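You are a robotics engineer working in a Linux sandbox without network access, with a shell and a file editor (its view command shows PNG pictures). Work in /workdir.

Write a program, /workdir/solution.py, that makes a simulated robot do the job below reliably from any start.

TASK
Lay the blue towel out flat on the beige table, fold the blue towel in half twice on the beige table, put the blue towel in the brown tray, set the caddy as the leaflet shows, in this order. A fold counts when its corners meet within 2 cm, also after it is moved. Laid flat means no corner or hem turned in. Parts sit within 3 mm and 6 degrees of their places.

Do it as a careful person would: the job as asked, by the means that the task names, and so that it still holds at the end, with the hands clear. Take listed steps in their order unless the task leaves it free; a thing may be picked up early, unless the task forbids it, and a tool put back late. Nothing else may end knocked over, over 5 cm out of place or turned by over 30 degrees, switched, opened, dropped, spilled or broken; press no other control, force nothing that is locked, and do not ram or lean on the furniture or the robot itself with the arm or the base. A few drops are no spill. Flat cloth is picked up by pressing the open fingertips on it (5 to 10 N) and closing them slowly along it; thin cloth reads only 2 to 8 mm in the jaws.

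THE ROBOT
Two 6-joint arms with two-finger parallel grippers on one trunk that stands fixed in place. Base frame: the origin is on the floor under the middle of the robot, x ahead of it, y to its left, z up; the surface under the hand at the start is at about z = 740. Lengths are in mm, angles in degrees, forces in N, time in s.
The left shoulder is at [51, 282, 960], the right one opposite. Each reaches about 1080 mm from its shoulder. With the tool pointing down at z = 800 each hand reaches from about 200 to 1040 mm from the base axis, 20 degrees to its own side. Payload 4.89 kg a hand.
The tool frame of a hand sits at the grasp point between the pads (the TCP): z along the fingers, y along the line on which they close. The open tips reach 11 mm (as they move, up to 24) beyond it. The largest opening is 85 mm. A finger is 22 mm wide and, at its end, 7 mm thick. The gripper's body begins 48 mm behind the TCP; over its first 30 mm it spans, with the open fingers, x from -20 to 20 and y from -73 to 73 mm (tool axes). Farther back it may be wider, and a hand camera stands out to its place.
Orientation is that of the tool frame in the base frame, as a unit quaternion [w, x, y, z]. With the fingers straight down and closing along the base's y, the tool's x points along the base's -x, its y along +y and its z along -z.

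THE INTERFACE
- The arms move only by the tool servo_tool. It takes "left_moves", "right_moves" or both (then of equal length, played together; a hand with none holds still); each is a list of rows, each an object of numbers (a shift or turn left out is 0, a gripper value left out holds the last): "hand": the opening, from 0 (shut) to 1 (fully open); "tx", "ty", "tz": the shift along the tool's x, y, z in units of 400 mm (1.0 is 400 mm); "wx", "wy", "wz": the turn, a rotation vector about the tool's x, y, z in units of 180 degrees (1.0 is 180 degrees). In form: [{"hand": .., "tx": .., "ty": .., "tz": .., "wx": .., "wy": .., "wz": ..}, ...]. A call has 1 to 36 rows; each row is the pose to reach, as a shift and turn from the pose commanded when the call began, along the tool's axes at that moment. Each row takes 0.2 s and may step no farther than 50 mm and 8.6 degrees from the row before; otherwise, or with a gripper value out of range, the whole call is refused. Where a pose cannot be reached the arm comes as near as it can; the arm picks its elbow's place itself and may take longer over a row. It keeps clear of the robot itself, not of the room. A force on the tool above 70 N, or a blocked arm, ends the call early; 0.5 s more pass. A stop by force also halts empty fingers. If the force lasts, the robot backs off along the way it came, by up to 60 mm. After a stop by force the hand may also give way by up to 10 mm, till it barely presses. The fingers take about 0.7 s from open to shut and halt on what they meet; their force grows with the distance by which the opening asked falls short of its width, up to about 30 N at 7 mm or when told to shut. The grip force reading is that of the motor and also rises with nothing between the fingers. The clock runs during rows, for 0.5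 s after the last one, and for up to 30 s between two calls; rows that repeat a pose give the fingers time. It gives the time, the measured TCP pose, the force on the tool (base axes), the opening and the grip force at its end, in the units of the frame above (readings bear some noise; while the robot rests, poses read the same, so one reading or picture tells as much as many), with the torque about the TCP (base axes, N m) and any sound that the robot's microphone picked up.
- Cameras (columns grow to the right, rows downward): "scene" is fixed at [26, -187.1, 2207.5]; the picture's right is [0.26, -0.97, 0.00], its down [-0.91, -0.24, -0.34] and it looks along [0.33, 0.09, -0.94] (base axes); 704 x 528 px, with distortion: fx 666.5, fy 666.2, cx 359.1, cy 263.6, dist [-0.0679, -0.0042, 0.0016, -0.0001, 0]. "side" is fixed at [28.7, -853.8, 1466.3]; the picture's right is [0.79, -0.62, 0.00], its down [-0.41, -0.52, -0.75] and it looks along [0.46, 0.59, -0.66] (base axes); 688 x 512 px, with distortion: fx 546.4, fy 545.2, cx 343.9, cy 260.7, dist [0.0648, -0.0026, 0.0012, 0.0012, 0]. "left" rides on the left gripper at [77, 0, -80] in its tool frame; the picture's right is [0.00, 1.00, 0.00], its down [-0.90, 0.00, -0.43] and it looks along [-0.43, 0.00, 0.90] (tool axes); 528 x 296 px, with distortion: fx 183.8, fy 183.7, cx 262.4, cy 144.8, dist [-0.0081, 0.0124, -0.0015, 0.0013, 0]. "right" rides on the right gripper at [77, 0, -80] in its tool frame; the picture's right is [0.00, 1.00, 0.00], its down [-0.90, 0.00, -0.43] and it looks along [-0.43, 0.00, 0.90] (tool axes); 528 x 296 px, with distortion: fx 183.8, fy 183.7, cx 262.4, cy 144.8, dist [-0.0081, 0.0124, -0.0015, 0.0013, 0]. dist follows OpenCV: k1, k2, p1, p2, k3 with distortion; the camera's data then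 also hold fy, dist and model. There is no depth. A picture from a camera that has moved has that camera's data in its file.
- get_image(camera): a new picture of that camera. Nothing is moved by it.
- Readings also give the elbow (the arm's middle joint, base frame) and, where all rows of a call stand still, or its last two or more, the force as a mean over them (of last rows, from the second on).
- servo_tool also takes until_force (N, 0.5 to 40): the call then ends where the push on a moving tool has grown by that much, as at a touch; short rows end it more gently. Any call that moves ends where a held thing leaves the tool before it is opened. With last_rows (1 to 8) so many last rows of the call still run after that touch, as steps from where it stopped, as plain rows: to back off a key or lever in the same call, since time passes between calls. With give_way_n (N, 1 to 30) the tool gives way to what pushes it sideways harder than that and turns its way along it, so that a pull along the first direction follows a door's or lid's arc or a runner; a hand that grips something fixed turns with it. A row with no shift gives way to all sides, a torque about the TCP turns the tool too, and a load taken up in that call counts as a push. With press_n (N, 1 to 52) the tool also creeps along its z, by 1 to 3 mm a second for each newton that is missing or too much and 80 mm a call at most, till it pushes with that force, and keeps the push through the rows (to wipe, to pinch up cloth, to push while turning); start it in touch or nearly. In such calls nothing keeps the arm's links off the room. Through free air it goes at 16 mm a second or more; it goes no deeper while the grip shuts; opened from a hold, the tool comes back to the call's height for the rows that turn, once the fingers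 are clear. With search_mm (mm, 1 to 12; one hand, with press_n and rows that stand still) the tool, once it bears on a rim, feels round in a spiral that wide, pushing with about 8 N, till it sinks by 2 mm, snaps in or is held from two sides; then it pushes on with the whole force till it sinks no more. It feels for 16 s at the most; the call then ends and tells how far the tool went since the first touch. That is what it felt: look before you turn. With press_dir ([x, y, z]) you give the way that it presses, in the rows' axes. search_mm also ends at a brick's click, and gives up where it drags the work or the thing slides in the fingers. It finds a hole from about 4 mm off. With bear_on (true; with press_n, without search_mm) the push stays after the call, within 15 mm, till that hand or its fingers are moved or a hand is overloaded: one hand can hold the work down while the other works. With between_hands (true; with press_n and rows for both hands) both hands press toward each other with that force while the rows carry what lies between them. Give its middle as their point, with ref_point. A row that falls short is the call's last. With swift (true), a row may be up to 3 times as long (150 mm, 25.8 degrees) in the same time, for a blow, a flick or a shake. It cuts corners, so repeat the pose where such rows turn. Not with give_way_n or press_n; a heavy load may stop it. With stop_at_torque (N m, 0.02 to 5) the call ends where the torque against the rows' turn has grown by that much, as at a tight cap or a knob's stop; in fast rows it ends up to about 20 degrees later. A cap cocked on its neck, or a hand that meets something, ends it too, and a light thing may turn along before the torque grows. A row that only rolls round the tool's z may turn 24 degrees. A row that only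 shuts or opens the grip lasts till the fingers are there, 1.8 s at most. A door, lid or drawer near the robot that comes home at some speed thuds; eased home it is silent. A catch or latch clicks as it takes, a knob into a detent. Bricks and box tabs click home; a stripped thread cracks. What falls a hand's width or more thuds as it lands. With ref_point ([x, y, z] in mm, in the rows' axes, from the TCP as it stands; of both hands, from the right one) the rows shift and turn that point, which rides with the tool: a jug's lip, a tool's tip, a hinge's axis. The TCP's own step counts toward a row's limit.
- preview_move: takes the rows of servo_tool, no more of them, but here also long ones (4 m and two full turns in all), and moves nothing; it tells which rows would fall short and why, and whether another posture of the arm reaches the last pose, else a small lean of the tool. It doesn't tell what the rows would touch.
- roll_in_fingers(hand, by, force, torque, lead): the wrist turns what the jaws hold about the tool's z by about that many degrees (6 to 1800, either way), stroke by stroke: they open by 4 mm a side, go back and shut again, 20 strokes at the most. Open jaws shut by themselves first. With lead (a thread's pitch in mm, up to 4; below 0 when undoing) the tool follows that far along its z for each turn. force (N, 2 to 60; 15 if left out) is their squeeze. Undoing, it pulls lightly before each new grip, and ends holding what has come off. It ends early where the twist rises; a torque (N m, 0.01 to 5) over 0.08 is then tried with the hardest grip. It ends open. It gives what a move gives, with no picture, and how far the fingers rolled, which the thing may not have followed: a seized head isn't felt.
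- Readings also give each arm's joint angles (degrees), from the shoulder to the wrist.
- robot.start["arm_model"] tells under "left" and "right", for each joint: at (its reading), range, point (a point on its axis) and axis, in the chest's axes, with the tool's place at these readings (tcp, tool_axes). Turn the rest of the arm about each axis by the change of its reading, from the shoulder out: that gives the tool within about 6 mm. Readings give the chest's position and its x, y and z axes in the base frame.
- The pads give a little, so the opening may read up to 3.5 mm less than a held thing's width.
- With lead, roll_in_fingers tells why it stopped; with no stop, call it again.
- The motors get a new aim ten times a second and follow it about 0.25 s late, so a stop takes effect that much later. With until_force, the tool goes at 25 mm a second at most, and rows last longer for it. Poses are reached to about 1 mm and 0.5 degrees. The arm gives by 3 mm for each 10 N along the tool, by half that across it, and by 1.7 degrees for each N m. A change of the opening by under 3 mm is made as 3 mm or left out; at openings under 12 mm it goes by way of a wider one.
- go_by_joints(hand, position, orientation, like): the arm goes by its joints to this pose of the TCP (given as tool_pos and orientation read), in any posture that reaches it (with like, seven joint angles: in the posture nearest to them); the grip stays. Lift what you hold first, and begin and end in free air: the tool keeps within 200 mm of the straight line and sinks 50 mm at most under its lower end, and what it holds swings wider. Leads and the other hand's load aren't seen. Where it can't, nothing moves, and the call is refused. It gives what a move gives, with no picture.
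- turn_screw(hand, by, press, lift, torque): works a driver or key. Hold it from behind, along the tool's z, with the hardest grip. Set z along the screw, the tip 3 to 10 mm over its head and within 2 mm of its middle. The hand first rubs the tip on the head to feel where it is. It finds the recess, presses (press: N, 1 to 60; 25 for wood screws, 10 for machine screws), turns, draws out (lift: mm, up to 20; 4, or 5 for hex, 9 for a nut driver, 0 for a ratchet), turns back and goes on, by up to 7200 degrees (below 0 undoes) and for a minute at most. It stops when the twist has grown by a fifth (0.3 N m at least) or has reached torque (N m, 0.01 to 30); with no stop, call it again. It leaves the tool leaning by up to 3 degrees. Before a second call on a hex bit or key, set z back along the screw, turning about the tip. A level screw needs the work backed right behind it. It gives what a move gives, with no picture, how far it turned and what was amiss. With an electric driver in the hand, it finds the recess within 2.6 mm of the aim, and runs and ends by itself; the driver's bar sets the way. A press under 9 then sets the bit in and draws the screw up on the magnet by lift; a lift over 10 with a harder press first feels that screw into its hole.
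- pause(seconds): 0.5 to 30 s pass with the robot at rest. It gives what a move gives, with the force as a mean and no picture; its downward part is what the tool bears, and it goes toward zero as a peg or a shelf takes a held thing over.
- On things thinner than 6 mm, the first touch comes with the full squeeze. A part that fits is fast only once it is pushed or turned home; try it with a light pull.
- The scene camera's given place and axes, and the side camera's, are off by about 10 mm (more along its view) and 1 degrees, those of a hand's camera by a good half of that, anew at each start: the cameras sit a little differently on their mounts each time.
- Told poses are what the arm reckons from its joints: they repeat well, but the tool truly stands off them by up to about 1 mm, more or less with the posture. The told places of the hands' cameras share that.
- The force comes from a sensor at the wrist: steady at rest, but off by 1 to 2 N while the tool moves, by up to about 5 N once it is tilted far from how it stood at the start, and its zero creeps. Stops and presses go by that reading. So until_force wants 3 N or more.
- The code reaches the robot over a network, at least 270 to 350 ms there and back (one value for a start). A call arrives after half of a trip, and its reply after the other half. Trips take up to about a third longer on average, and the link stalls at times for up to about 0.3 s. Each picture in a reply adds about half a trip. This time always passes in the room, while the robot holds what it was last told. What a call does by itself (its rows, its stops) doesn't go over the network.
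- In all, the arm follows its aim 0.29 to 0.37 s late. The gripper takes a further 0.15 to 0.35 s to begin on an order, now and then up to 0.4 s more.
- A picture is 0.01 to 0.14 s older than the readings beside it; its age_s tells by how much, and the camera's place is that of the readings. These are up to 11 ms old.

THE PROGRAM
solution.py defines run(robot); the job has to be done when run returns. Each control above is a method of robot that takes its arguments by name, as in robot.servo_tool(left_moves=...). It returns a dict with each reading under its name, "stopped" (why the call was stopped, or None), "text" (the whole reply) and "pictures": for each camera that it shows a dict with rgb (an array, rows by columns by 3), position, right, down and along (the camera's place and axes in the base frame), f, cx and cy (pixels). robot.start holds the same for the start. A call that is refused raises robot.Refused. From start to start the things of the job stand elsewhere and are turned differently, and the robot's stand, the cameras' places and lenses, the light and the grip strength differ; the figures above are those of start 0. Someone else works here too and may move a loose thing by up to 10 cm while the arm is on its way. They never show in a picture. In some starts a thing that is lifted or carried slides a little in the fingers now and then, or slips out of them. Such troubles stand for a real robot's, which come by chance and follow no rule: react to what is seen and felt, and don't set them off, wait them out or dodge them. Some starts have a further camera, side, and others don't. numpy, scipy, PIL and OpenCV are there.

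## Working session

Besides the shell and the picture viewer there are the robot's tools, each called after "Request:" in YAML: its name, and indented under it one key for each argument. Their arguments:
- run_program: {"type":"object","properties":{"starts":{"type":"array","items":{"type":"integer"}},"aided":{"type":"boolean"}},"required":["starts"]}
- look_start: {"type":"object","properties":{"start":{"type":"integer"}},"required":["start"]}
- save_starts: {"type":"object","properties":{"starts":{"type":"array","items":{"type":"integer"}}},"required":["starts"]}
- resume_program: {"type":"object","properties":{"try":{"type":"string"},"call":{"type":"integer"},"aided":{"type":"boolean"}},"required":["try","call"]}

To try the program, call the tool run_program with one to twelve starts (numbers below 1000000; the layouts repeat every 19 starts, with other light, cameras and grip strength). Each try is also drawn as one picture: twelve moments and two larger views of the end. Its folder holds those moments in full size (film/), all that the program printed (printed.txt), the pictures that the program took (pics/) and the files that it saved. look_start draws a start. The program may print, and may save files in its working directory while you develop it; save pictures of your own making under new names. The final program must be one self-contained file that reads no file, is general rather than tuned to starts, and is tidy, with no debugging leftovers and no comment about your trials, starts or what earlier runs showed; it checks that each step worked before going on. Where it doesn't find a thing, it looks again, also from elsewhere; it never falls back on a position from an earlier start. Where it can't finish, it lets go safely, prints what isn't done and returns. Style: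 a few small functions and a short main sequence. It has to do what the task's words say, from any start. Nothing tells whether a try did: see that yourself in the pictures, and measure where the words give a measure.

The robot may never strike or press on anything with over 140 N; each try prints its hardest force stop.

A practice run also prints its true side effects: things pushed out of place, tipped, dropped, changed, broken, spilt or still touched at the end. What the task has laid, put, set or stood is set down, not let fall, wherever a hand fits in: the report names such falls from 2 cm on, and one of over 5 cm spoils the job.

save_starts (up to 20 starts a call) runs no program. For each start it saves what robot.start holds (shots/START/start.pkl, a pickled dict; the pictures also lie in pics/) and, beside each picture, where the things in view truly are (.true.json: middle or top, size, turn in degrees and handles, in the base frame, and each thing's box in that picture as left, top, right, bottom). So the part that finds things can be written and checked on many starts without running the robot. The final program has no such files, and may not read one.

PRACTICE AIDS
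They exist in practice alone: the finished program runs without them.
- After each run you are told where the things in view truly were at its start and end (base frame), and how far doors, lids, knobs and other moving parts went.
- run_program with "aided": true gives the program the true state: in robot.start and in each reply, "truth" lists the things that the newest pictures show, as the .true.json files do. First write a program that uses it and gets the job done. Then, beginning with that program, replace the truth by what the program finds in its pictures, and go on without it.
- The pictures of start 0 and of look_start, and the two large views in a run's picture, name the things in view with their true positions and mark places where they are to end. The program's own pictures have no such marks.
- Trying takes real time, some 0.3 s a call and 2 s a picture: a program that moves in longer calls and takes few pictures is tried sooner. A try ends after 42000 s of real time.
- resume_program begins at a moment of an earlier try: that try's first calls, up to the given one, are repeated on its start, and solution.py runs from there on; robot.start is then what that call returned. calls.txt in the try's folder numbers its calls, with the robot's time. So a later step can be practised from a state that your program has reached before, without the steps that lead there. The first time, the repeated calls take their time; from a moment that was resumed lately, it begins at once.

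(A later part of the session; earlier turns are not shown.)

Request:
run_program:
  starts: [3002,3003,3004,3005,3008,3010,3014,3015,3016,3017,3018,3019]
  aided: true

```text
start 3002: the program ran to its end; ended at 587 s after 267 calls; force stops 0; side effects: none; picture: runs/036_start3002/film.png
truly, at the start (base frame, mm): blue towel middle [503.0, -109.0, 762.0], its own corners [[437.0, -120.0, 743.0], [548.0, -200.0, 743.0], [568.0, 41.0, 744.0], [404.0, -145.0, 783.0]], 31% lying open; beige table top [628.0, -150.0, 740.0], turned -90.0 degrees; brown tray top [468.0, -530.0, 745.0], turned -90.0 degrees; tooth mug middle [431.0, -7.0, 784.0], turned 96.0 degrees; bud jar middle [414.0, 354.0, 775.0], turned 113.0 degrees; jar lid middle [450.0, 200.0, 754.0], turned -87.0 degrees; guest soap dish middle [356.0, 152.0, 751.0], turned 64.0 degrees; pink guest soap middle [462.0, 82.0, 752.0], turned 23.0 degrees; basin caddy middle [588.0, 215.0, 749.0], turned -90.0 degrees; leaflet middle [817.0, 160.0, 873.0], turned -77.0 degrees; towel tray middle [468.0, -530.0, 757.0], turned -90.0 degrees
truly, at the end (base frame, mm): blue towel middle [434.0, -125.0, 750.0], its own corners [[386.0, 33.0, 743.0], [351.0, 102.0, 762.0], [590.0, -265.0, 743.0], [339.0, -357.0, 757.0]], 53% lying open; beige table top [628.0, -150.0, 740.0], turned -90.0 degrees; brown tray top [468.0, -530.0, 745.0], turned -90.0 degrees; tooth mug middle [375.0, 259.0, 784.0], turned 96.0 degrees; bud jar middle [414.0, 354.0, 775.0], turned 113.0 degrees; jar lid middle [450.0, 200.0, 754.0], turned -87.0 degrees; guest soap dish middle [524.0, 410.0, 751.0], turned 60.0 degrees; pink guest soap middle [472.0, 285.0, 752.0], turned 0.0 degrees; towel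 tray middle [468.0, -530.0, 757.0], turned -90.0 degrees; basin caddy middle [588.0, 215.0, 749.0], turned -90.0 degrees

start 3003: the program ran to its end; ended at 615 s after 256 calls; force stops 0; side effects: none; picture: runs/036_start3003/film.png
truly, at the start (base frame, mm): blue towel middle [851.0, -32.0, 761.0], its own corners [[789.0, -24.0, 743.0], [881.0, -112.0, 743.0], [951.0, 96.0, 743.0], [730.0, -13.0, 760.0]], 27% lying open; beige table top [928.0, -50.0, 740.0], turned -90.0 degrees; brown tray top [768.0, -430.0, 745.0], turned -90.0 degrees; tooth mug middle [769.0, 162.0, 784.0], turned -75.0 degrees; bud jar middle [770.0, 352.0, 775.0], turned -1.0 degrees; jar lid middle [672.0, 353.0, 754.0], turned 171.0 degrees; guest soap dish middle [666.0, 241.0, 751.0], turned 75.0 degrees; pink guest soap middle [779.0, 494.0, 752.0], turned -74.0 degrees; basin caddy middle [888.0, 315.0, 749.0], turned -90.0 degrees
truly, at the end (base frame, mm): blue towel middle [701.0, -227.0, 757.0], its own corners [[660.0, -78.0, 743.0], [681.0, -121.0, 743.0], [722.0, -154.0, 743.0], [704.0, -182.0, 742.0]], 31% lying open; beige table top [928.0, -50.0, 740.0], turned -90.0 degrees; brown tray top [768.0, -430.0, 745.0], turned -90.0 degrees; tooth mug middle [674.0, 450.0, 784.0], turned -75.0 degrees; bud jar middle [770.0, 352.0, 775.0], turned -1.0 degrees; jar lid middle [672.0, 353.0, 754.0], turned 171.0 degrees; guest soap dish middle [869.0, 545.0, 751.0], turned 75.0 degrees; pink guest soap middle [779.0, 494.0, 752.0], turned -74.0 degrees

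start 3004: the program ran to its end; ended at 607 s after 263 calls; force stops 0; side effects: none; picture: runs/036_start3004/film.png
truly, at the start (base frame, mm): blue towel middle [470.0, -170.0, 760.0], its own corners [[411.0, -188.0, 743.0], [537.0, -235.0, 744.0], [552.0, -14.0, 744.0], [353.0, -191.0, 755.0]], 30% lying open; beige table top [628.0, -200.0, 740.0], turned -90.0 degrees; brown tray top [468.0, -580.0, 745.0], turned -90.0 degrees; tooth mug middle [517.0, 373.0, 784.0], turned -138.0 degrees; bud jar middle [463.0, 97.0, 775.0], turned 116.0 degrees; jar lid middle [332.0, 220.0, 754.0], turned 31.0 degrees; guest soap dish middle [326.0, 21.0, 751.0], turned -2.0 degrees; pink guest soap middle [435.0, 204.0, 752.0], turned -176.0 degrees; basin caddy middle [588.0, 165.0, 749.0], turned -90.0 degrees; towel tray middle [468.0, -580.0, 757.0], turned -90.0 degrees; leaflet middle [832.0, -107.0, 873.0], turned -89.0 degrees
truly, at the end (base frame, mm): blue towel middle [456.0, -183.0, 749.0], its own corners [[347.0, -409.0, 743.0], [601.0, -319.0, 743.0], [368.0, 55.0, 760.0], [416.0, -47.0, 743.0]], 50% lying open; beige table top [628.0, -200.0, 740.0], turned -90.0 degrees; brown tray top [468.0, -580.0, 745.0], turned -90.0 degrees; tooth mug middle [517.0, 373.0, 784.0], turned -138.0 degrees; bud jar middle [385.0, 304.0, 775.0], turned 116.0 degrees; jar lid middle [332.0, 220.0, 754.0], turned 31.0 degrees; guest soap dish middle [476.0, 299.0, 751.0], turned 0.0 degrees; pink guest soap middle [435.0, 204.0, 752.0], turned -176.0 degrees; towel tray middle [468.0, -580.0, 757.0], turned -90.0 degrees; basin caddy middle [588.0, 165.0, 749.0], turned -90.0 degrees

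start 3005: the program ran to its end; ended at 677 s after 316 calls; force stops 0; side effects: none; picture: runs/036_start3005/film.png
truly, at the start (base frame, mm): blue towel middle [665.0, -229.0, 761.0], its own corners [[612.0, -257.0, 743.0], [730.0, -254.0, 743.0], [680.0, -64.0, 744.0], [566.0, -289.0, 768.0]], 28% lying open; beige table top [778.0, -200.0, 740.0], turned -90.0 degrees; brown tray top [618.0, -580.0, 745.0], turned -90.0 degrees; tooth mug middle [625.0, 18.0, 784.0], turned -13.0 degrees; bud jar middle [624.0, 215.0, 775.0], turned 88.0 degrees; jar lid middle [434.0, 284.0, 754.0], turned 33.0 degrees; guest soap dish middle [522.0, 97.0, 751.0], turned 150.0 degrees; pink guest soap middle [563.0, 371.0, 752.0], turned 179.0 degrees; basin caddy middle [738.0, 165.0, 749.0], turned -90.0 degrees; towel tray middle [618.0, -580.0, 757.0], turned -90.0 degrees
truly, at the end (base frame, mm): blue towel middle [674.0, -595.0, 763.0], its own corners [[747.0, -646.0, 768.0], [753.0, -651.0, 759.0], [754.0, -653.0, 754.0], [755.0, -650.0, 748.0]], 21% lying open; beige table top [778.0, -200.0, 740.0], turned -90.0 degrees; brown tray top [618.0, -580.0, 745.0], turned -90.0 degrees; tooth mug middle [526.0, 215.0, 784.0], turned -17.0 degrees; bud jar middle [624.0, 215.0, 775.0], turned 88.0 degrees; jar lid middle [434.0, 284.0, 754.0], turned 33.0 degrees; guest soap dish middle [660.0, 354.0, 751.0], turned 150.0 degrees; pink guest soap middle [563.0, 371.0, 752.0], turned 179.0 degrees; towel tray middle [618.0, -580.0, 757.0], turned -90.0 degrees

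start 3008: the program ran to its end; ended at 599 s after 269 calls; force stops 0; side effects: none; picture: runs/036_start3008/film.png
truly, at the start (base frame, mm): blue towel middle [738.0, -102.0, 764.0], its own corners [[683.0, -113.0, 743.0], [782.0, -194.0, 743.0], [785.0, 32.0, 743.0], [636.0, -149.0, 766.0]], 26% lying open; beige table top [878.0, -100.0, 740.0], turned -90.0 degrees; brown tray top [718.0, -480.0, 745.0], turned -90.0 degrees; tooth mug middle [622.0, 208.0, 784.0], turned 124.0 degrees; bud jar middle [729.0, 250.0, 775.0], turned -102.0 degrees; jar lid middle [721.0, 450.0, 754.0], turned -85.0 degrees; guest soap dish middle [743.0, 75.0, 751.0], turned -38.0 degrees; pink guest soap middle [643.0, 303.0, 752.0], turned 180.0 degrees; basin caddy middle [838.0, 265.0, 749.0], turned -90.0 degrees
truly, at the end (base frame, mm): blue towel middle [644.0, -62.0, 747.0], its own corners [[766.0, 54.0, 744.0], [576.0, 194.0, 751.0], [814.0, -182.0, 745.0], [580.0, -320.0, 743.0]], 62% lying open; beige table top [878.0, -100.0, 740.0], turned -90.0 degrees; brown tray top [718.0, -480.0, 745.0], turned -90.0 degrees; tooth mug middle [596.0, 405.0, 784.0], turned 124.0 degrees; bud jar middle [720.0, 365.0, 775.0], turned -102.0 degrees; jar lid middle [721.0, 450.0, 754.0], turned -85.0 degrees; guest soap dish middle [725.0, 280.0, 751.0], turned -30.0 degrees; pink guest soap middle [643.0, 303.0, 752.0], turned 180.0 degrees; towel tray middle [718.0, -480.0, 757.0], turned -90.0 degrees; basin caddy middle [838.0, 265.0, 749.0], turned -90.0 degrees

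start 3010: the program ran to its end; ended at 618 s after 257 calls; force stops 0; side effects: none; picture: runs/036_start3010/film.png
truly, at the start (base frame, mm): blue towel middle [515.0, -273.0, 764.0], its own corners [[449.0, -251.0, 743.0], [538.0, -364.0, 748.0], [625.0, -196.0, 743.0], [407.0, -203.0, 743.0]], 24% lying open; beige table top [578.0, -300.0, 740.0], turned -90.0 degrees; brown tray top [418.0, -680.0, 745.0], turned -90.0 degrees; tooth mug middle [427.0, 100.0, 784.0], turned -172.0 degrees; bud jar middle [343.0, 38.0, 775.0], turned -153.0 degrees; jar lid middle [306.0, 189.0, 754.0], turned 161.0 degrees; guest soap dish middle [472.0, 269.0, 751.0], turned -172.0 degrees; pink guest soap middle [395.0, -56.0, 752.0], turned 84.0 degrees; leaflet middle [724.0, -150.0, 873.0], turned -86.0 degrees; basin caddy middle [538.0, 65.0, 749.0], turned -90.0 degrees; towel tray middle [418.0, -680.0, 757.0], turned -90.0 degrees
truly, at the end (base frame, mm): blue towel middle [447.0, -284.0, 749.0], its own corners [[361.0, -37.0, 756.0], [603.0, -157.0, 749.0], [361.0, -522.0, 777.0], [409.0, -387.0, 743.0]], 52% lying open; beige table top [578.0, -300.0, 740.0], turned -90.0 degrees; brown tray top [418.0, -680.0, 745.0], turned -90.0 degrees; tooth mug middle [427.0, 100.0, 784.0], turned -172.0 degrees; bud jar middle [364.0, 270.0, 775.0], turned -154.0 degrees; jar lid middle [306.0, 189.0, 754.0], turned 161.0 degrees; guest soap dish middle [472.0, 269.0, 751.0], turned -172.0 degrees; pink guest soap middle [324.0, 68.0, 752.0], turned 75.0 degrees; towel tray middle [418.0, -680.0, 757.0], turned -90.0 degrees; basin caddy middle [538.0, 65.0, 749.0], turned -90.0 degrees; leaflet middle [771.0, -155.0, 873.0], turned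 -89.0 degrees

start 3014: the program ran to its end; ended at 581 s after 253 calls; force stops 0; side effects: none; picture: runs/036_start3014/film.png
truly, at the start (base frame, mm): blue towel middle [754.0, -186.0, 763.0], its own corners [[695.0, -188.0, 743.0], [800.0, -259.0, 744.0], [835.0, -60.0, 743.0], [643.0, -213.0, 759.0]], 27% lying open; beige table top [928.0, -150.0, 740.0], turned -90.0 degrees; brown tray top [768.0, -530.0, 745.0], turned -90.0 degrees; tooth mug middle [731.0, 210.0, 784.0], turned -166.0 degrees; bud jar middle [666.0, 361.0, 775.0], turned -157.0 degrees; jar lid middle [757.0, 322.0, 754.0], turned -36.0 degrees; guest soap dish middle [625.0, 260.0, 751.0], turned -112.0 degrees; pink guest soap middle [728.0, 39.0, 752.0], turned 32.0 degrees
truly, at the end (base frame, mm): blue towel middle [825.0, -536.0, 767.0], its own corners [[889.0, -600.0, 750.0], [894.0, -593.0, 764.0], [884.0, -605.0, 774.0], [871.0, -603.0, 785.0]], 17% lying open; beige table top [928.0, -150.0, 740.0], turned -90.0 degrees; brown tray top [768.0, -530.0, 745.0], turned -90.0 degrees; tooth mug middle [816.0, 407.0, 784.0], turned -166.0 degrees; bud jar middle [666.0, 361.0, 775.0], turned -157.0 degrees; jar lid middle [757.0, 322.0, 754.0], turned -36.0 degrees; guest soap dish middle [625.0, 260.0, 751.0], turned -112.0 degrees; pink guest soap middle [740.0, 222.0, 752.0], turned 30.0 degrees

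start 3015: the program ran to its end; ended at 632 s after 263 calls; force stops 0; side effects: none; picture: runs/036_start3015/film.png
truly, at the start (base frame, mm): blue towel middle [769.0, -116.0, 760.0], its own corners [[703.0, -119.0, 743.0], [811.0, -208.0, 743.0], [879.0, 15.0, 744.0], [671.0, -131.0, 769.0]], 30% lying open; beige table top [878.0, -100.0, 740.0], turned -90.0 degrees; brown tray top [718.0, -480.0, 745.0], turned -90.0 degrees; tooth mug middle [658.0, 22.0, 784.0], turned 4.0 degrees; bud jar middle [683.0, 128.0, 775.0], turned -29.0 degrees; jar lid middle [592.0, 442.0, 754.0], turned 98.0 degrees; guest soap dish middle [608.0, 253.0, 751.0], turned 97.0 degrees; pink guest soap middle [705.0, 349.0, 752.0], turned -116.0 degrees; towel tray middle [718.0, -480.0, 757.0], turned -90.0 degrees; basin caddy middle [838.0, 265.0, 749.0], turned -90.0 degrees
truly, at the end (base frame, mm): blue towel middle [678.0, -77.0, 748.0], its own corners [[803.0, 45.0, 744.0], [567.0, 120.0, 747.0], [823.0, -231.0, 743.0], [565.0, -305.0, 744.0]], 61% lying open; beige table top [878.0, -100.0, 740.0], turned -90.0 degrees; brown tray top [718.0, -480.0, 745.0], turned -90.0 degrees; tooth mug middle [746.0, 445.0, 784.0], turned 3.0 degrees; bud jar middle [599.0, 349.0, 775.0], turned -28.0 degrees; jar lid middle [592.0, 442.0, 754.0], turned 98.0 degrees; guest soap dish middle [665.0, 485.0, 751.0], turned 90.0 degrees; pink guest soap middle [705.0, 349.0, 752.0], turned -116.0 degrees; towel tray middle [718.0, -480.0, 757.0], turned -90.0 degrees; basin caddy middle [838.0, 265.0, 749.0], turned -90.0 degrees

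start 3016: the program ran to its end; ended at 572 s after 241 calls; force stops 0; side effects: none; picture: runs/036_start3016/film.png
truly, at the start (base frame, mm): blue towel middle [446.0, -318.0, 760.0], its own corners [[369.0, -328.0, 743.0], [498.0, -412.0, 745.0], [545.0, -172.0, 744.0], [328.0, -320.0, 765.0]], 32% lying open; beige table top [578.0, -300.0, 740.0], turned -90.0 degrees; brown tray top [418.0, -680.0, 745.0], turned -90.0 degrees; tooth mug middle [456.0, -132.0, 784.0], turned 65.0 degrees; bud jar middle [361.0, -165.0, 775.0], turned -38.0 degrees; jar lid middle [401.0, 221.0, 754.0], turned -89.0 degrees; guest soap dish middle [316.0, -16.0, 751.0], turned 12.0 degrees; pink guest soap middle [302.0, 219.0, 752.0], turned 94.0 degrees; basin caddy middle [538.0, 65.0, 749.0], turned -90.0 degrees; towel tray middle [418.0, -680.0, 757.0], turned -90.0 degrees; leaflet middle [796.0, -169.0, 873.0], turned -85.0 degrees
truly, at the end (base frame, mm): blue towel middle [437.0, -306.0, 743.0], its own corners [[573.0, -82.0, 743.0], [303.0, -84.0, 743.0], [297.0, -525.0, 743.0], [567.0, -537.0, 750.0]], 100% lying open; beige table top [578.0, -300.0, 740.0], turned -90.0 degrees; brown tray top [418.0, -680.0, 745.0], turned -90.0 degrees; tooth mug middle [410.0, 95.0, 784.0], turned 65.0 degrees; bud jar middle [309.0, 90.0, 775.0], turned -38.0 degrees; jar lid middle [401.0, 221.0, 754.0], turned -89.0 degrees; guest soap dish middle [495.0, 260.0, 751.0], turned 15.0 degrees; pink guest soap middle [302.0, 219.0, 752.0], turned 94.0 degrees; towel tray middle [418.0, -680.0, 757.0], turned -90.0 degrees; basin caddy middle [538.0, 65.0, 749.0], turned -90.0 degrees

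start 3017: the program ran to its end; ended at 588 s after 255 calls; force stops 0; side effects: none; picture: runs/036_start3017/film.png
truly, at the start (base frame, mm): blue towel middle [470.0, -167.0, 761.0], its own corners [[406.0, -183.0, 743.0], [536.0, -240.0, 743.0], [535.0, -24.0, 743.0], [345.0, -184.0, 743.0]], 28% lying open; beige table top [628.0, -150.0, 740.0], turned -90.0 degrees; brown tray top [468.0, -530.0, 745.0], turned -90.0 degrees; tooth mug middle [524.0, 5.0, 784.0], turned -100.0 degrees; bud jar middle [461.0, 173.0, 775.0], turned -68.0 degrees; jar lid middle [438.0, 269.0, 754.0], turned 109.0 degrees; guest soap dish middle [334.0, 242.0, 751.0], turned 2.0 degrees; pink guest soap middle [367.0, 81.0, 752.0], turned 84.0 degrees; basin caddy middle [588.0, 215.0, 749.0], turned -90.0 degrees; leaflet middle [838.0, 65.0, 873.0], turned -100.0 degrees; towel tray middle [468.0, -530.0, 757.0], turned -90.0 degrees
truly, at the end (base frame, mm): blue towel middle [417.0, -159.0, 747.0], its own corners [[420.0, -401.0, 745.0], [448.0, -381.0, 743.0], [511.0, 66.0, 747.0], [516.0, 21.0, 746.0]], 54% lying open; beige table top [628.0, -150.0, 740.0], turned -90.0 degrees; brown tray top [468.0, -530.0, 745.0], turned -90.0 degrees; tooth mug middle [466.0, 365.0, 784.0], turned -100.0 degrees; bud jar middle [369.0, 365.0, 775.0], turned -68.0 degrees; jar lid middle [438.0, 269.0, 754.0], turned 109.0 degrees; guest soap dish middle [334.0, 242.0, 751.0], turned 2.0 degrees; pink guest soap middle [560.0, 454.0, 752.0], turned 90.0 degrees; towel tray middle [468.0, -530.0, 757.0], turned -90.0 degrees; basin caddy middle [588.0, 215.0, 749.0], turned -90.0 degrees

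start 3018: the program ran to its end; ended at 614 s after 265 calls; force stops 0; side effects: none; picture: runs/036_start3018/film.png
truly, at the start (base frame, mm): blue towel middle [469.0, -171.0, 760.0], its own corners [[419.0, -192.0, 743.0], [532.0, -197.0, 743.0], [506.0, -5.0, 743.0], [359.0, -218.0, 756.0]], 31% lying open; beige table top [628.0, -150.0, 740.0], turned -90.0 degrees; brown tray top [468.0, -530.0, 745.0], turned -90.0 degrees; tooth mug middle [519.0, 23.0, 784.0], turned -11.0 degrees; bud jar middle [331.0, 328.0, 775.0], turned 66.0 degrees; jar lid middle [423.0, 344.0, 754.0], turned 4.0 degrees; guest soap dish middle [352.0, -14.0, 751.0], turned -31.0 degrees; pink guest soap middle [436.0, 227.0, 752.0], turned -17.0 degrees; basin caddy middle [588.0, 215.0, 749.0], turned -90.0 degrees; leaflet middle [783.0, 3.0, 873.0], turned -95.0 degrees; towel tray middle [468.0, -530.0, 757.0], turned -90.0 degrees
truly, at the end (base frame, mm): blue towel middle [514.0, -537.0, 764.0], its own corners [[575.0, -602.0, 767.0], [581.0, -604.0, 759.0], [576.0, -606.0, 754.0], [580.0, -606.0, 748.0]], 20% lying open; beige table top [628.0, -150.0, 740.0], turned -90.0 degrees; brown tray top [468.0, -530.0, 745.0], turned -90.0 degrees; tooth mug middle [521.0, 406.0, 784.0], turned -11.0 degrees; bud jar middle [331.0, 328.0, 775.0], turned 66.0 degrees; jar lid middle [423.0, 344.0, 754.0], turned 4.0 degrees; guest soap dish middle [379.0, 430.0, 751.0], turned -30.0 degrees; pink guest soap middle [436.0, 227.0, 752.0], turned -17.0 degrees; towel tray middle [468.0, -530.0, 757.0], turned -90.0 degrees; basin caddy middle [588.0, 215.0, 749.0], turned -90.0 degrees

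start 3019: the program ran to its end; ended at 615 s after 284 calls; force stops 0; side effects: none; picture: runs/036_start3019/film.png
truly, at the start (base frame, mm): blue towel middle [775.0, -90.0, 761.0], its own corners [[714.0, -91.0, 743.0], [818.0, -172.0, 743.0], [840.0, 43.0, 743.0], [667.0, -87.0, 758.0]], 29% lying open; beige table top [928.0, -50.0, 740.0], turned -90.0 degrees; brown tray top [768.0, -430.0, 745.0], turned -90.0 degrees; tooth mug middle [724.0, 220.0, 784.0], turned -96.0 degrees; bud jar middle [767.0, 362.0, 775.0], turned 142.0 degrees; jar lid middle [744.0, 476.0, 754.0], turned -160.0 degrees; guest soap dish middle [638.0, 91.0, 751.0], turned 68.0 degrees; pink guest soap middle [656.0, 358.0, 752.0], turned 56.0 degrees; towel tray middle [768.0, -430.0, 757.0], turned -90.0 degrees; basin caddy middle [888.0, 315.0, 749.0], turned -90.0 degrees
truly, at the end (base frame, mm): blue towel middle [677.0, -40.0, 749.0], its own corners [[665.0, -181.0, 743.0], [617.0, -271.0, 746.0], [865.0, 82.0, 743.0], [628.0, 219.0, 743.0]], 66% lying open; beige table top [928.0, -50.0, 740.0], turned -90.0 degrees; brown tray top [768.0, -431.0, 745.0], turned -90.0 degrees; tooth mug middle [651.0, 465.0, 784.0], turned -94.0 degrees; bud jar middle [767.0, 362.0, 775.0], turned 142.0 degrees; jar lid middle [744.0, 476.0, 754.0], turned -160.0 degrees; guest soap dish middle [841.0, 511.0, 751.0], turned 75.0 degrees; pink guest soap middle [656.0, 358.0, 752.0], turned 56.0 degrees; towel tray middle [768.0, -431.0, 757.0], turned -90.0 degrees; basin caddy middle [888.0, 315.0, 749.0], turned -90.0 degrees
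```

```bash
cd /workdir; python3 - <<'E'
import glob,json,numpy as np
for d in sorted(glob.glob('runs/036_*')):
    print(d)
    for l in open(d+'/log.txt'):
        if l.startswith(('TROUBLE','ROUND','CRASH','WHY','Beginning')): print('   ',l.strip()[:150])
        if l.startswith('NOTE'):
            n=json.loads(l[5:]); 
            if n['own'] is None: print('   ',n['tag'],'none'); continue
            own=np.array(n['own']); W=np.array([n['way'],n['aside']]); 
            o=own[:,:2]
            if n['tag']=='before': order=np.argsort(own[:,2]); print('  #',n['i'],n['v'],'t=%.0f'%n['t'])
            tray=np.array(n.get('tray',[0,0])[:2]); r=(o-tray)@W[0]; a=(o-tray)@W[1]
            b=np.sort((np.array(n['box4'])[:,:2]-tray)@W[0])
            print('     %-8s'%n['tag'],'run',(r[order]-r.mean()).round(),'mean %.0f'%r.mean(),'side',(a[order]-a.mean()).round(),'z',own[order,2],'top',n['top'],'fold %.0f %.0f'%tuple(b[:2]),'spread %.0f'%np.linalg.norm(o[:,None]-o,axis=-1).max(),'tcp %.0f z %.0f w %.1f Fz %.1f'%((np.array(n['tcp'][:2])-tray)@W[0],n['tcp'][2],n['w'],n['F'][2]), ('gap %.1f box %s notch %.0f'%(n['gap'],np.round(n['box']),n['notch'])) if n['tag'] in('after','smoothed','before') else '')
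E
```

```text
runs/036_start3002
    ROUND t=141
  # 0 [0.5, 6, 0] t=359
     before   run [-5.  2.  5. -1.] mean 353 side [-0. -0.  2. -1.] z [743. 751. 761. 765.] top 776.0 fold 127 132 spread 10 tcp 537 z 1100 w 85.2 Fz 0.1 gap 10.0 box [144. 238.] notch 4
     shut     run [-5. -4.  1.  8.] mean -163 side [11.  1. -5. -8.] z [743. 749. 755. 767.] top 801.0 fold -176 -162 spread 22 tcp -113 z 789 w 17.7 Fz -0.3 
     low      run [-5. -1.  4.  1.] mean 96 side [-3. -2.  1.  5.] z [748. 754. 764. 773.] top 810.0 fold -57 -47 spread 10 tcp 61 z 798 w 16.0 Fz 2.9 
     pressed  run [-5. -1.  4.  1.] mean 96 side [-4. -3.  1.  5.] z [748. 753. 763. 770.] top 807.0 fold -59 -48 spread 11 tcp 61 z 796 w 16.0 Fz 3.9 
     opened   run [-4. -0.  4.  0.] mean 105 side [-2. -2.  1.  3.] z [748. 753. 760. 766.] top 804.0 fold -60 -49 spread 9 tcp 43 z 779 w 84.8 Fz 0.9 
     after    run [-2.  2.  3. -4.] mean 132 side [ 0. -1.  0.  0.] z [748. 755. 762. 767.] top 797.0 fold -60 -49 spread 7 tcp 141 z 835 w 84.8 Fz 0.8 gap 8.3 box [156. 216.] notch 9
     smoothed run [-1.  2.  4. -6.] mean 136 side [ 0.  1.  2. -3.] z [748. 756. 764. 766.] top 791.0 fold -69 -62 spread 12 tcp 146 z 835 w 84.3 Fz 1.1 gap 13.6 box [152. 232.] notch 8
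  # 1 [1, 4.5, 0] t=427
     before   run [-0.  3.  5. -7.] mean 134 side [ 0.  1.  2. -3.] z [748. 756. 764. 766.] top 791.0 fold -70 -61 spread 12 tcp 145 z 835 w 84.3 Fz 1.1 gap 13.6 box [152. 232.] notch 8
     shut     run [-9. -2.  5.  6.] mean 79 side [-4. -2.  2.  4.] z [748. 753. 758. 775.] top 810.0 fold -64 -58 spread 16 tcp 57 z 794 w 20.7 Fz -0.1 
     low      run [-8. -1.  4.  5.] mean 99 side [-3. -2.  1.  4.] z [752. 762. 766. 779.] top 813.0 fold -31 -3 spread 14 tcp 77 z 799 w 19.6 Fz 3.2 
     pressed  run [-8. -1.  4.  5.] mean 99 side [-3. -1.  1.  3.] z [750. 760. 764. 777.] top 811.0 fold -33 -6 spread 14 tcp 77 z 796 w 19.6 Fz 3.8 
     opened   run [-5.  0.  6. -1.] mean 95 side [-1. -1.  3. -0.] z [752. 760. 768. 779.] top 811.0 fold -38 -9 spread 11 tcp 43 z 785 w 85.2 Fz 1.9 
    TROUBLE the folded towel is askew
     after    run [-2.  1.  4. -3.] mean 141 side [ 1.  1.  2. -4.] z [748. 754. 762. 765.] top 803.0 fold -44 -11 spread 9 tcp 67 z 1070 w 84.8 Fz 0.1 gap 13.6 box [152. 232.] notch 8
    Beginning again with the towel, as the folded towel is askew.
    ROUND t=471
    TROUBLE the towel is not in view
    Beginning again with the towel, as the towel is not in view.
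runs/036_start3003
    ROUND t=120
  # 0 [0.5, 6, 0] t=501
     before   run [ 1.  3. -1. -4.] mean 249 side [-3. -3. -4.  9.] z [743. 754. 759. 765.] top 776.0 fold 26 31 spread 14 tcp 437 z 1100 w 85.2 Fz -0.1 gap 13.3 box [144. 234.] notch 4
     shut     run [-5. -5. -3. 13.] mean -174 side [-0. -3.  3.  0.] z [743. 750. 756. 767.] top 805.0 fold -186 -179 spread 18 tcp -123 z 788 w 17.1 Fz -0.6 
     low      run [  6.  10.  -5. -12.] mean 100 side [-2. -1. -5.  9.] z [748. 774. 782. 783.] top 815.0 fold -48 -28 spread 25 tcp 63 z 800 w 13.3 Fz 7.5 
     pressed  run [  5.  10.  -5. -11.] mean 100 side [-1. -1. -7.  9.] z [748. 772. 777. 780.] top 815.0 fold -49 -33 spread 24 tcp 63 z 800 w 13.3 Fz 5.0 
     opened   run [-6. 15.  1. -9.] mean 111 side [-3. -1. -6.  9.] z [748. 764. 769. 773.] top 804.0 fold -50 -35 spread 26 tcp 43 z 779 w 85.2 Fz 2.5 
    TROUBLE the folded towel is askew
     after    run [-32.  13.  13.   6.] mean 133 side [-11.   2.  -1.  11.] z [748. 755. 761. 765.] top 804.0 fold -51 -36 spread 47 tcp 49 z 1070 w 85.2 Fz 0.4 gap 13.3 box [144. 234.] notch 4
    Beginning again with the towel, as the folded towel is askew.
    ROUND t=554
    TROUBLE the towel is not in view
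    Beginning again with the towel, as the towel is not in view.
runs/036_start3004
    ROUND t=125
  # 0 [1.0, 6, 0] t=426
     before   run [-4.  2.  6. -4.] mean 402 side [ 1.  2. -4.  1.] z [743. 751. 756. 766.] top 778.0 fold 177 179 spread 11 tcp 582 z 1100 w 85.0 Fz -0.4 gap 13.7 box [144. 234.] notch 5
     shut     run [-3. -2. -6. 11.] mean -156 side [ 4.  2. -3. -4.] z [743. 748. 752. 770.] top 802.0 fold -171 -162 spread 17 tcp -113 z 789 w 17.2 Fz -0.2 
     low      run [ 6. -4. -2. -0.] mean 114 side [ 1. -3. -6.  9.] z [748. 753. 758. 769.] top 811.0 fold -46 -31 spread 15 tcp 79 z 798 w 15.6 Fz 1.0 
     pressed  run [ 5. -4. -2.  0.] mean 114 side [ 1. -4. -7.  9.] z [748. 753. 759. 767.] top 809.0 fold -46 -32 spread 16 tcp 79 z 796 w 15.6 Fz 2.8 
     opened   run [ 6. -3. -0. -3.] mean 111 side [ 2. -2. -6.  7.] z [748. 753. 758. 768.] top 804.0 fold -48 -35 spread 13 tcp 43 z 778 w 84.6 Fz 2.5 
    TROUBLE the folded towel is askew
     after    run [ 6. -2.  1. -6.] mean 128 side [ 3. -2. -4.  3.] z [748. 754. 759. 765.] top 802.0 fold -54 -38 spread 12 tcp 50 z 1070 w 84.2 Fz -0.1 gap 13.7 box [144. 234.] notch 5
    Beginning again with the towel, as the folded towel is askew.
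    ROUND t=476
    TROUBLE the towel is not in view
    Beginning again with the towel, as the towel is not in view.
runs/036_start3005
    ROUND t=113
  # 0 [0.5, 6, 0] t=320
     before   run [ 0.  1.  4. -6.] mean 433 side [-0. -0. -3.  3.] z [743. 749. 754. 770.] top 776.0 fold 209 216 spread 12 tcp 625 z 1101 w 85.0 Fz -0.5 gap 15.8 box [143. 236.] notch 6
     shut     run [-4. -4. -3. 10.] mean -148 side [ 6.  2. -4. -5.] z [743. 748. 749. 768.] top 804.0 fold -165 -151 spread 18 tcp -101 z 789 w 19.1 Fz -0.8 
     low      run [ 3. -0. -1. -1.] mean 97 side [-1. -4. -6. 10.] z [748. 754. 761. 779.] top 814.0 fold -36 -35 spread 16 tcp 62 z 799 w 16.4 Fz 3.3 
     pressed  run [ 1. -1. -2.  1.] mean 95 side [-2. -4. -6. 11.] z [748. 754. 761. 779.] top 813.0 fold -41 -38 spread 17 tcp 61 z 799 w 16.4 Fz 3.5 
     opened   run [-3. -1.  3. -0.] mean 106 side [-2. -4. -3.  9.] z [748. 754. 758. 773.] top 808.0 fold -42 -39 spread 13 tcp 44 z 778 w 85.0 Fz 1.2 
    TROUBLE the folded towel is askew
     after    run [ 0.  1.  5. -7.] mean 124 side [ 0. -3. -3.  5.] z [748. 753. 758. 767.] top 801.0 fold -42 -40 spread 14 tcp 52 z 1070 w 85.0 Fz -0.8 gap 15.8 box [143. 236.] notch 6
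    Beginning again with the towel, as the folded towel is askew.
    ROUND t=368
  # 0 [0.5, 6, 0] t=629
     before   run [-3.  3.  4. -4.] mean -188 side [ 0. -0. -1.  1.] z [743. 750. 755. 765.] top 776.0 fold -414 -407 spread 8 tcp 1 z 1100 w 85.0 Fz -0.9 gap 8.5 box [148. 238.] notch 4
     shut     run [-4. -4. -4. 12.] mean -159 side [ 5.  3. -2. -6.] z [743. 748. 752. 773.] top 803.0 fold -164 -163 spread 19 tcp -109 z 788 w 17.9 Fz -1.2 
     low      run [-1.  1.  1. -0.] mean 101 side [-5. -4. -3. 12.] z [750. 766. 772. 785.] top 817.0 fold -50 -16 spread 17 tcp 61 z 800 w 16.4 Fz 3.5 
     pressed  run [-3. -0.  1.  2.] mean 98 side [-6. -6. -3. 14.] z [748. 762. 767. 783.] top 816.0 fold -53 -20 spread 21 tcp 62 z 798 w 16.4 Fz 3.1 
     opened   run [-1. -1. -1.  2.] mean 106 side [-3. -5. -2.  9.] z [748. 757. 762. 775.] top 814.0 fold -54 -21 spread 14 tcp 43 z 776 w 85.0 Fz 1.5 
    TROUBLE the folded towel is askew
     after    run [ 3.  2.  1. -5.] mean 134 side [-0. -3. -1.  4.] z [748. 754. 759. 768.] top 807.0 fold -54 -21 spread 10 tcp 53 z 1070 w 85.0 Fz -0.1 gap 8.5 box [148. 238.] notch 4
    Beginning again with the towel, as the folded towel is askew.
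    ROUND t=676
runs/036_start3008
    ROUND t=138
    TROUBLE the corners of the first fold don't meet
    Beginning again with the towel, as the corners of the first fold don't meet.
    ROUND t=397
runs/036_start3010
    ROUND t=114
    TROUBLE the fingers catch no cloth
    Beginning again with the towel, as the fingers catch no cloth.
    WHY t=475.9 the left arm fell short {'left': (array([ 314., -303.,  900.]), 22, array([0., 0.]), array([ 323.1, -291.8,  906.2]), [59.6, 40.7, 0.0, 69
    TROUBLE the left arm fell short
    Beginning again with the towel, as the left arm fell short.
runs/036_start3014
    ROUND t=118
  # 0 [1.0, 6, 0] t=531
     before   run [-2.  9.  3. -9.] mean 258 side [ 0.  6. -3. -3.] z [745. 753. 757. 761.] top 774.0 fold 32 39 spread 20 tcp 426 z 1099 w 85.2 Fz 0.5 gap 21.9 box [143. 237.] notch 5
     shut     run [ 1.  6. -4. -2.] mean -171 side [ 0. -8.  0.  7.] z [744. 750. 757. 765.] top 804.0 fold -176 -156 spread 17 tcp -120 z 789 w 17.1 Fz 0.2 
     low      run [  5.   9.  -3. -11.] mean 119 side [ 1.  7. -6. -2.] z [748. 761. 774. 783.] top 813.0 fold -13 -8 spread 21 tcp 79 z 801 w 16.1 Fz 6.5 
     pressed  run [  5.   8.  -3. -10.] mean 118 side [ 2.  7. -7. -1.] z [748. 759. 771. 780.] top 813.0 fold -16 -10 spread 20 tcp 80 z 800 w 16.1 Fz 4.8 
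     opened   run [  6.  10.  -4. -13.] mean 116 side [-1.  7. -6. -1.] z [752. 765. 780. 786.] top 803.0 fold -21 -14 spread 23 tcp 44 z 783 w 85.2 Fz 3.0 
    TROUBLE the folded towel is askew
     after    run [  5.  10.  -1. -14.] mean 115 side [ 0.  7. -5. -3.] z [750. 764. 774. 785.] top 805.0 fold -25 -17 spread 25 tcp 66 z 1070 w 84.9 Fz 0.0 gap 21.9 box [143. 237.] notch 5
    Beginning again with the towel, as the folded towel is askew.
    ROUND t=580
runs/036_start3015
    ROUND t=151
  # 0 [1.0, 6, 0] t=450
     before   run [-4.  5.  2. -2.] mean 302 side [-1.  1. -5.  5.] z [743. 747. 753. 766.] top 778.0 fold 77 84 spread 10 tcp 494 z 1100 w 85.3 Fz 0.3 gap 10.3 box [144. 237.] notch 5
     shut     run [-4.  0. -4.  7.] mean -161 side [ 3. -6. -0.  4.] z [743. 747. 753. 761.] top 799.0 fold -171 -161 spread 12 tcp -113 z 788 w 18.7 Fz 0.2 
     low      run [-11.  16.  -0.  -4.] mean 110 side [ 6. -4. -6.  5.] z [748. 759. 773. 776.] top 810.0 fold -36 -30 spread 29 tcp 78 z 799 w 13.9 Fz 4.1 
     pressed  run [-9. 14. -0. -4.] mean 109 side [ 6. -5. -7.  5.] z [748. 754. 769. 774.] top 809.0 fold -39 -33 spread 25 tcp 78 z 798 w 13.9 Fz 3.7 
     opened   run [-8. 12.  0. -4.] mean 110 side [ 5. -5. -6.  5.] z [748. 753. 768. 776.] top 805.0 fold -42 -35 spread 23 tcp 42 z 784 w 83.3 Fz 3.0 
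    TROUBLE the folded towel is askew
     after    run [-12.  15.   3.  -7.] mean 110 side [12. -4. -8. -0.] z [748. 755. 772. 782.] top 803.0 fold -47 -38 spread 32 tcp 57 z 1070 w 83.0 Fz 0.1 gap 10.3 box [144. 237.] notch 5
    Beginning again with the towel, as the folded towel is askew.
    ROUND t=500
    TROUBLE the towel is not in view
    Beginning again with the towel, as the towel is not in view.
runs/036_start3016
    ROUND t=142
runs/036_start3017
    ROUND t=153
  # 0 [1.0, 6, 0] t=387
     before   run [-4.  2.  4. -3.] mean 311 side [ 1.  0. -1. -0.] z [743. 751. 761. 765.] top 776.0 fold 85 91 spread 8 tcp 491 z 1099 w 85.3 Fz -0.5 gap 10.7 box [145. 239.] notch 4
     shut     run [-2. -3. -1.  6.] mean -163 side [11.  4. -8. -8.] z [743. 747. 753. 768.] top 803.0 fold -164 -155 spread 21 tcp -108 z 789 w 18.4 Fz -0.9 
     low      run [-3. -5.  3.  4.] mean 107 side [-1. -3. -2.  6.] z [751. 759. 768. 778.] top 813.0 fold -38 -30 spread 13 tcp 79 z 799 w 15.1 Fz 3.3 
     pressed  run [-4. -5.  4.  4.] mean 107 side [-1. -4. -0.  6.] z [750. 757. 767. 776.] top 812.0 fold -39 -31 spread 13 tcp 79 z 798 w 15.1 Fz 2.0 
     opened   run [-4. -1.  4.  0.] mean 107 side [-2. -3. -1.  5.] z [753. 762. 769. 780.] top 808.0 fold -42 -33 spread 8 tcp 42 z 784 w 84.8 Fz 3.1 
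    TROUBLE the folded towel is askew
     after    run [-1.  1.  4. -4.] mean 136 side [ 2.  0. -1. -2.] z [748. 754. 761. 766.] top 799.0 fold -46 -35 spread 8 tcp 61 z 1069 w 84.5 Fz 0.4 gap 10.7 box [145. 239.] notch 4
    Beginning again with the towel, as the folded towel is askew.
    ROUND t=436
    TROUBLE the towel is not in view
    Beginning again with the towel, as the towel is not in view.
runs/036_start3018
    ROUND t=125
  # 0 [1.0, 6, 0] t=564
     before   run [-6.  4.  6. -4.] mean 325 side [-2.  5. -1. -2.] z [743. 750. 756. 762.] top 782.0 fold 98 106 spread 12 tcp 498 z 1099 w 85.3 Fz 0.1 gap 12.6 box [149. 239.] notch 5
     shut     run [-3.  2. -3.  3.] mean -175 side [ 5. -1. -3. -2.] z [743. 749. 755. 772.] top 811.0 fold -178 -173 spread 9 tcp -121 z 790 w 16.3 Fz 0.3 
     low      run [ 2. -3.  0. -0.] mean 110 side [-2. -2. -1.  5.] z [748. 754. 760. 775.] top 816.0 fold -43 -35 spread 8 tcp 79 z 797 w 15.0 Fz 0.7 
     pressed  run [ 3. -3.  1. -0.] mean 111 side [-3. -2. -1.  6.] z [748. 754. 759. 772.] top 813.0 fold -46 -36 spread 9 tcp 79 z 794 w 15.0 Fz 1.1 
     opened   run [ 2. -3.  1. -1.] mean 107 side [-2. -1. -0.  4.] z [748. 754. 760. 770.] top 808.0 fold -53 -39 spread 7 tcp 43 z 777 w 84.3 Fz 2.2 
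    TROUBLE the folded towel is askew
     after    run [ 2. -2.  3. -3.] mean 108 side [-2. -1.  0.  3.] z [748. 754. 759. 767.] top 807.0 fold -56 -42 spread 6 tcp 48 z 1070 w 84.0 Fz -0.2 gap 12.6 box [149. 239.] notch 5
    Beginning again with the towel, as the folded towel is askew.
    ROUND t=614
runs/036_start3019
    ROUND t=126
  # 0 [0.5, 6, 0] t=392
     before   run [-5.  4.  9. -7.] mean 246 side [ 0.  1.  2. -3.] z [743. 748. 753. 761.] top 780.0 fold 20 27 spread 17 tcp 395 z 1100 w 84.9 Fz 0.6 gap 19.0 box [147. 243.] notch 6
     shut     run [-3.  0.  2.  1.] mean -175 side [ 7.  0. -5. -3.] z [744. 744. 748. 770.] top 804.0 fold -175 -173 spread 12 tcp -127 z 790 w 16.3 Fz 0.3 
     low      run [-0.  1.  1. -1.] mean 99 side [-4. -2. -1.  6.] z [753. 759. 766. 784.] top 816.0 fold -41 -40 spread 10 tcp 64 z 800 w 15.2 Fz 5.5 
     pressed  run [-1.  0.  1. -1.] mean 98 side [-4. -2. -1.  6.] z [751. 757. 763. 783.] top 816.0 fold -44 -42 spread 10 tcp 64 z 799 w 15.2 Fz 5.1 
     opened   run [-5. -1.  2.  5.] mean 101 side [-3. -2. -2.  7.] z [750. 753. 758. 780.] top 809.0 fold -47 -44 spread 15 tcp 44 z 780 w 84.4 Fz 1.9 
    TROUBLE the folded towel is askew
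     after    run [-1.  2.  6. -7.] mean 137 side [ 0. -0. -0.  1.] z [748. 753. 758. 765.] top 801.0 fold -47 -44 spread 13 tcp 56 z 1069 w 84.4 Fz 0.5 gap 19.0 box [147. 243.] notch 6
    Beginning again with the towel, as the folded towel is askew.
    ROUND t=442
    TROUBLE the towel is not in view
    Beginning again with the towel, as the towel is not in view.
```

```bash
cd /workdir; cat an14.py; head -5 runs/035_start128/calls.txt; grep -n "" runs/035_start128/calls.txt | sed -n 150,175p | cut -c1-250; ls runs/035_start128 runs/029*| head -40
```

```text
from lab import *
import re
def C(l): return np.array(re.findall(r'\((-?\d+),(-?\d+),(-?\d+)\)',l),float)[-4:]
def things(st):
    t=st.get('truth'); t=t.get('things',t) if isinstance(t,dict) else t
    return {a['name']:a for a in t or []}
def frame(t):
    c=np.array(t['own_corners'],float); box=np.array(t['corners'],float)[:,:2]; m=c[:,:2].mean(0)
    i=np.argmin(np.linalg.norm(box-m,axis=1)); a,b=box[(i+1)%4]-box[i],box[i-1]-box[i]
    if size(a)<size(b): a,b=b,a
    return np.array([-unit(a),-unit(b)]),c
B=[];A=[]
for d in sorted(r for g in sys.argv[1].split(',') for r in glob.glob('runs/'+g)):
    on=False; first=True; last=None
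    def T(n): return things(pickle.load(open(glob.glob(d+'/s%03d_*'%n)[0],'rb'))['state']).get('blue towel')
    for l in open(d+'/log.txt'):
        w=l.split()
        if not w: continue
        if w[0]=='ROUND': first=True; on=False
        if w[0]=='LOOK' and w[2]=='seetowel': last=int(w[1])
        if w[0]=='CARRY' and w[1][0]=='(' and first:
            on=True; first=False; name=re.search(r'\(.*?\)',l)[0].replace(' ',''); F,c=frame(T(last)); order=np.argsort(c[:,2])
            if abs(order[0]-order[3])%2==0: order=order[[1,0,2,3]]
            b=((c[order,:2]-c[order[1],:2])@F.T); mid=''
        if on and w[0]=='PEEK' and w[2] in('low','opened'):
            c=C(l)[order]; mid+=' %s %3d'%(w[2][:2],c[0,0]-c[1,0])
        if on and w[0] in('CARRIED','TROUBLE'):
            on=False; t=T(last)
            if t is None: continue
            F,c=frame(t); a=((c[order,:2]-c[order[1],:2])@F.T)
            f=lambda q:' '.join('%3.0f,%3.0f'%tuple(p) for p in q[[0,2,3]])
            print('%-4s %-11s'%(d[-3:],name),f(b),'|',mid,'|',f(a),'| d',f(a-b),' gap %.0f -> %.0f'%(spatial.distance.pdist(b).max(),spatial.distance.pdist(a).max()))
            if name=='(0)': B.append(b);A.append(a)
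B,A=np.array(B),np.array(A); ok=np.abs(A-B).max((1,2))<25
for nm,q in (('before',B),('after',A[ok]),('diff',(A-B)[ok])): print(nm,q.mean(0)[[0,2,3]].round(1).tolist(),q.std(0)[[0,2,3]].round(1).tolist())
1 0.2 s get_image
2 3.5 s servo_tool
3 4.9 s servo_tool
4 5.2 s get_image
5 5.8 s get_image
150:150 306.1 s servo_tool
151:151 308.4 s servo_tool
152:152 308.8 s get_image
153:153 311.4 s servo_tool
154:154 311.6 s get_image
155:155 316.3 s servo_tool
156:156 320.4 s servo_tool
157:157 320.7 s get_image
158:158 323.6 s servo_tool
159:159 323.9 s get_image
160:160 326.1 s servo_tool
161:161 328.6 s servo_tool
162:162 332.3 s servo_tool
163:163 333.6 s servo_tool
164:164 335.0 s servo_tool
165:165 340.9 s servo_tool
166:166 341.2 s get_image
167:167 343.0 s servo_tool
168:168 343.3 s get_image
169:169 344.9 s servo_tool
170:170 347.0 s servo_tool
171:171 349.8 s servo_tool
172:172 352.1 s servo_tool
173:173 352.4 s get_image
174:174 355.2 s servo_tool
175:175 355.5 s get_image
runs/029_start76:
calls.txt
film
film.png
log.txt
pics
printed.txt
s001_search.pkl
s002_calibrate.pkl
s003_calibrate.pkl
s004_calibrate.pkl
s005_calibrate.pkl
s006_calibrate.pkl
s007_search.pkl
s008_calibrate.pkl
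s009_calibrate.pkl
s010_calibrate.pkl
s011_calibrate.pkl
s012_calibrate.pkl
s013_survey.pkl
s014_survey.pkl
s015_survey.pkl
s016_survey.pkl
s017_parkingplace.pkl
s018_locate.pkl
s019_pick.pkl
s020_parkingplace.pkl
s021_locate.pkl
s022_pick.pkl
s023_parkingplace.pkl
s024_locate.pkl
s025_pick.pkl
s026_seetowel.pkl
s027_pinch.pkl
s028_shut.pkl
s029_trailed.pkl
s030_layfromtip.pkl
s031_pinch.pkl
s032_shut.pkl
s033_taut.pkl
```

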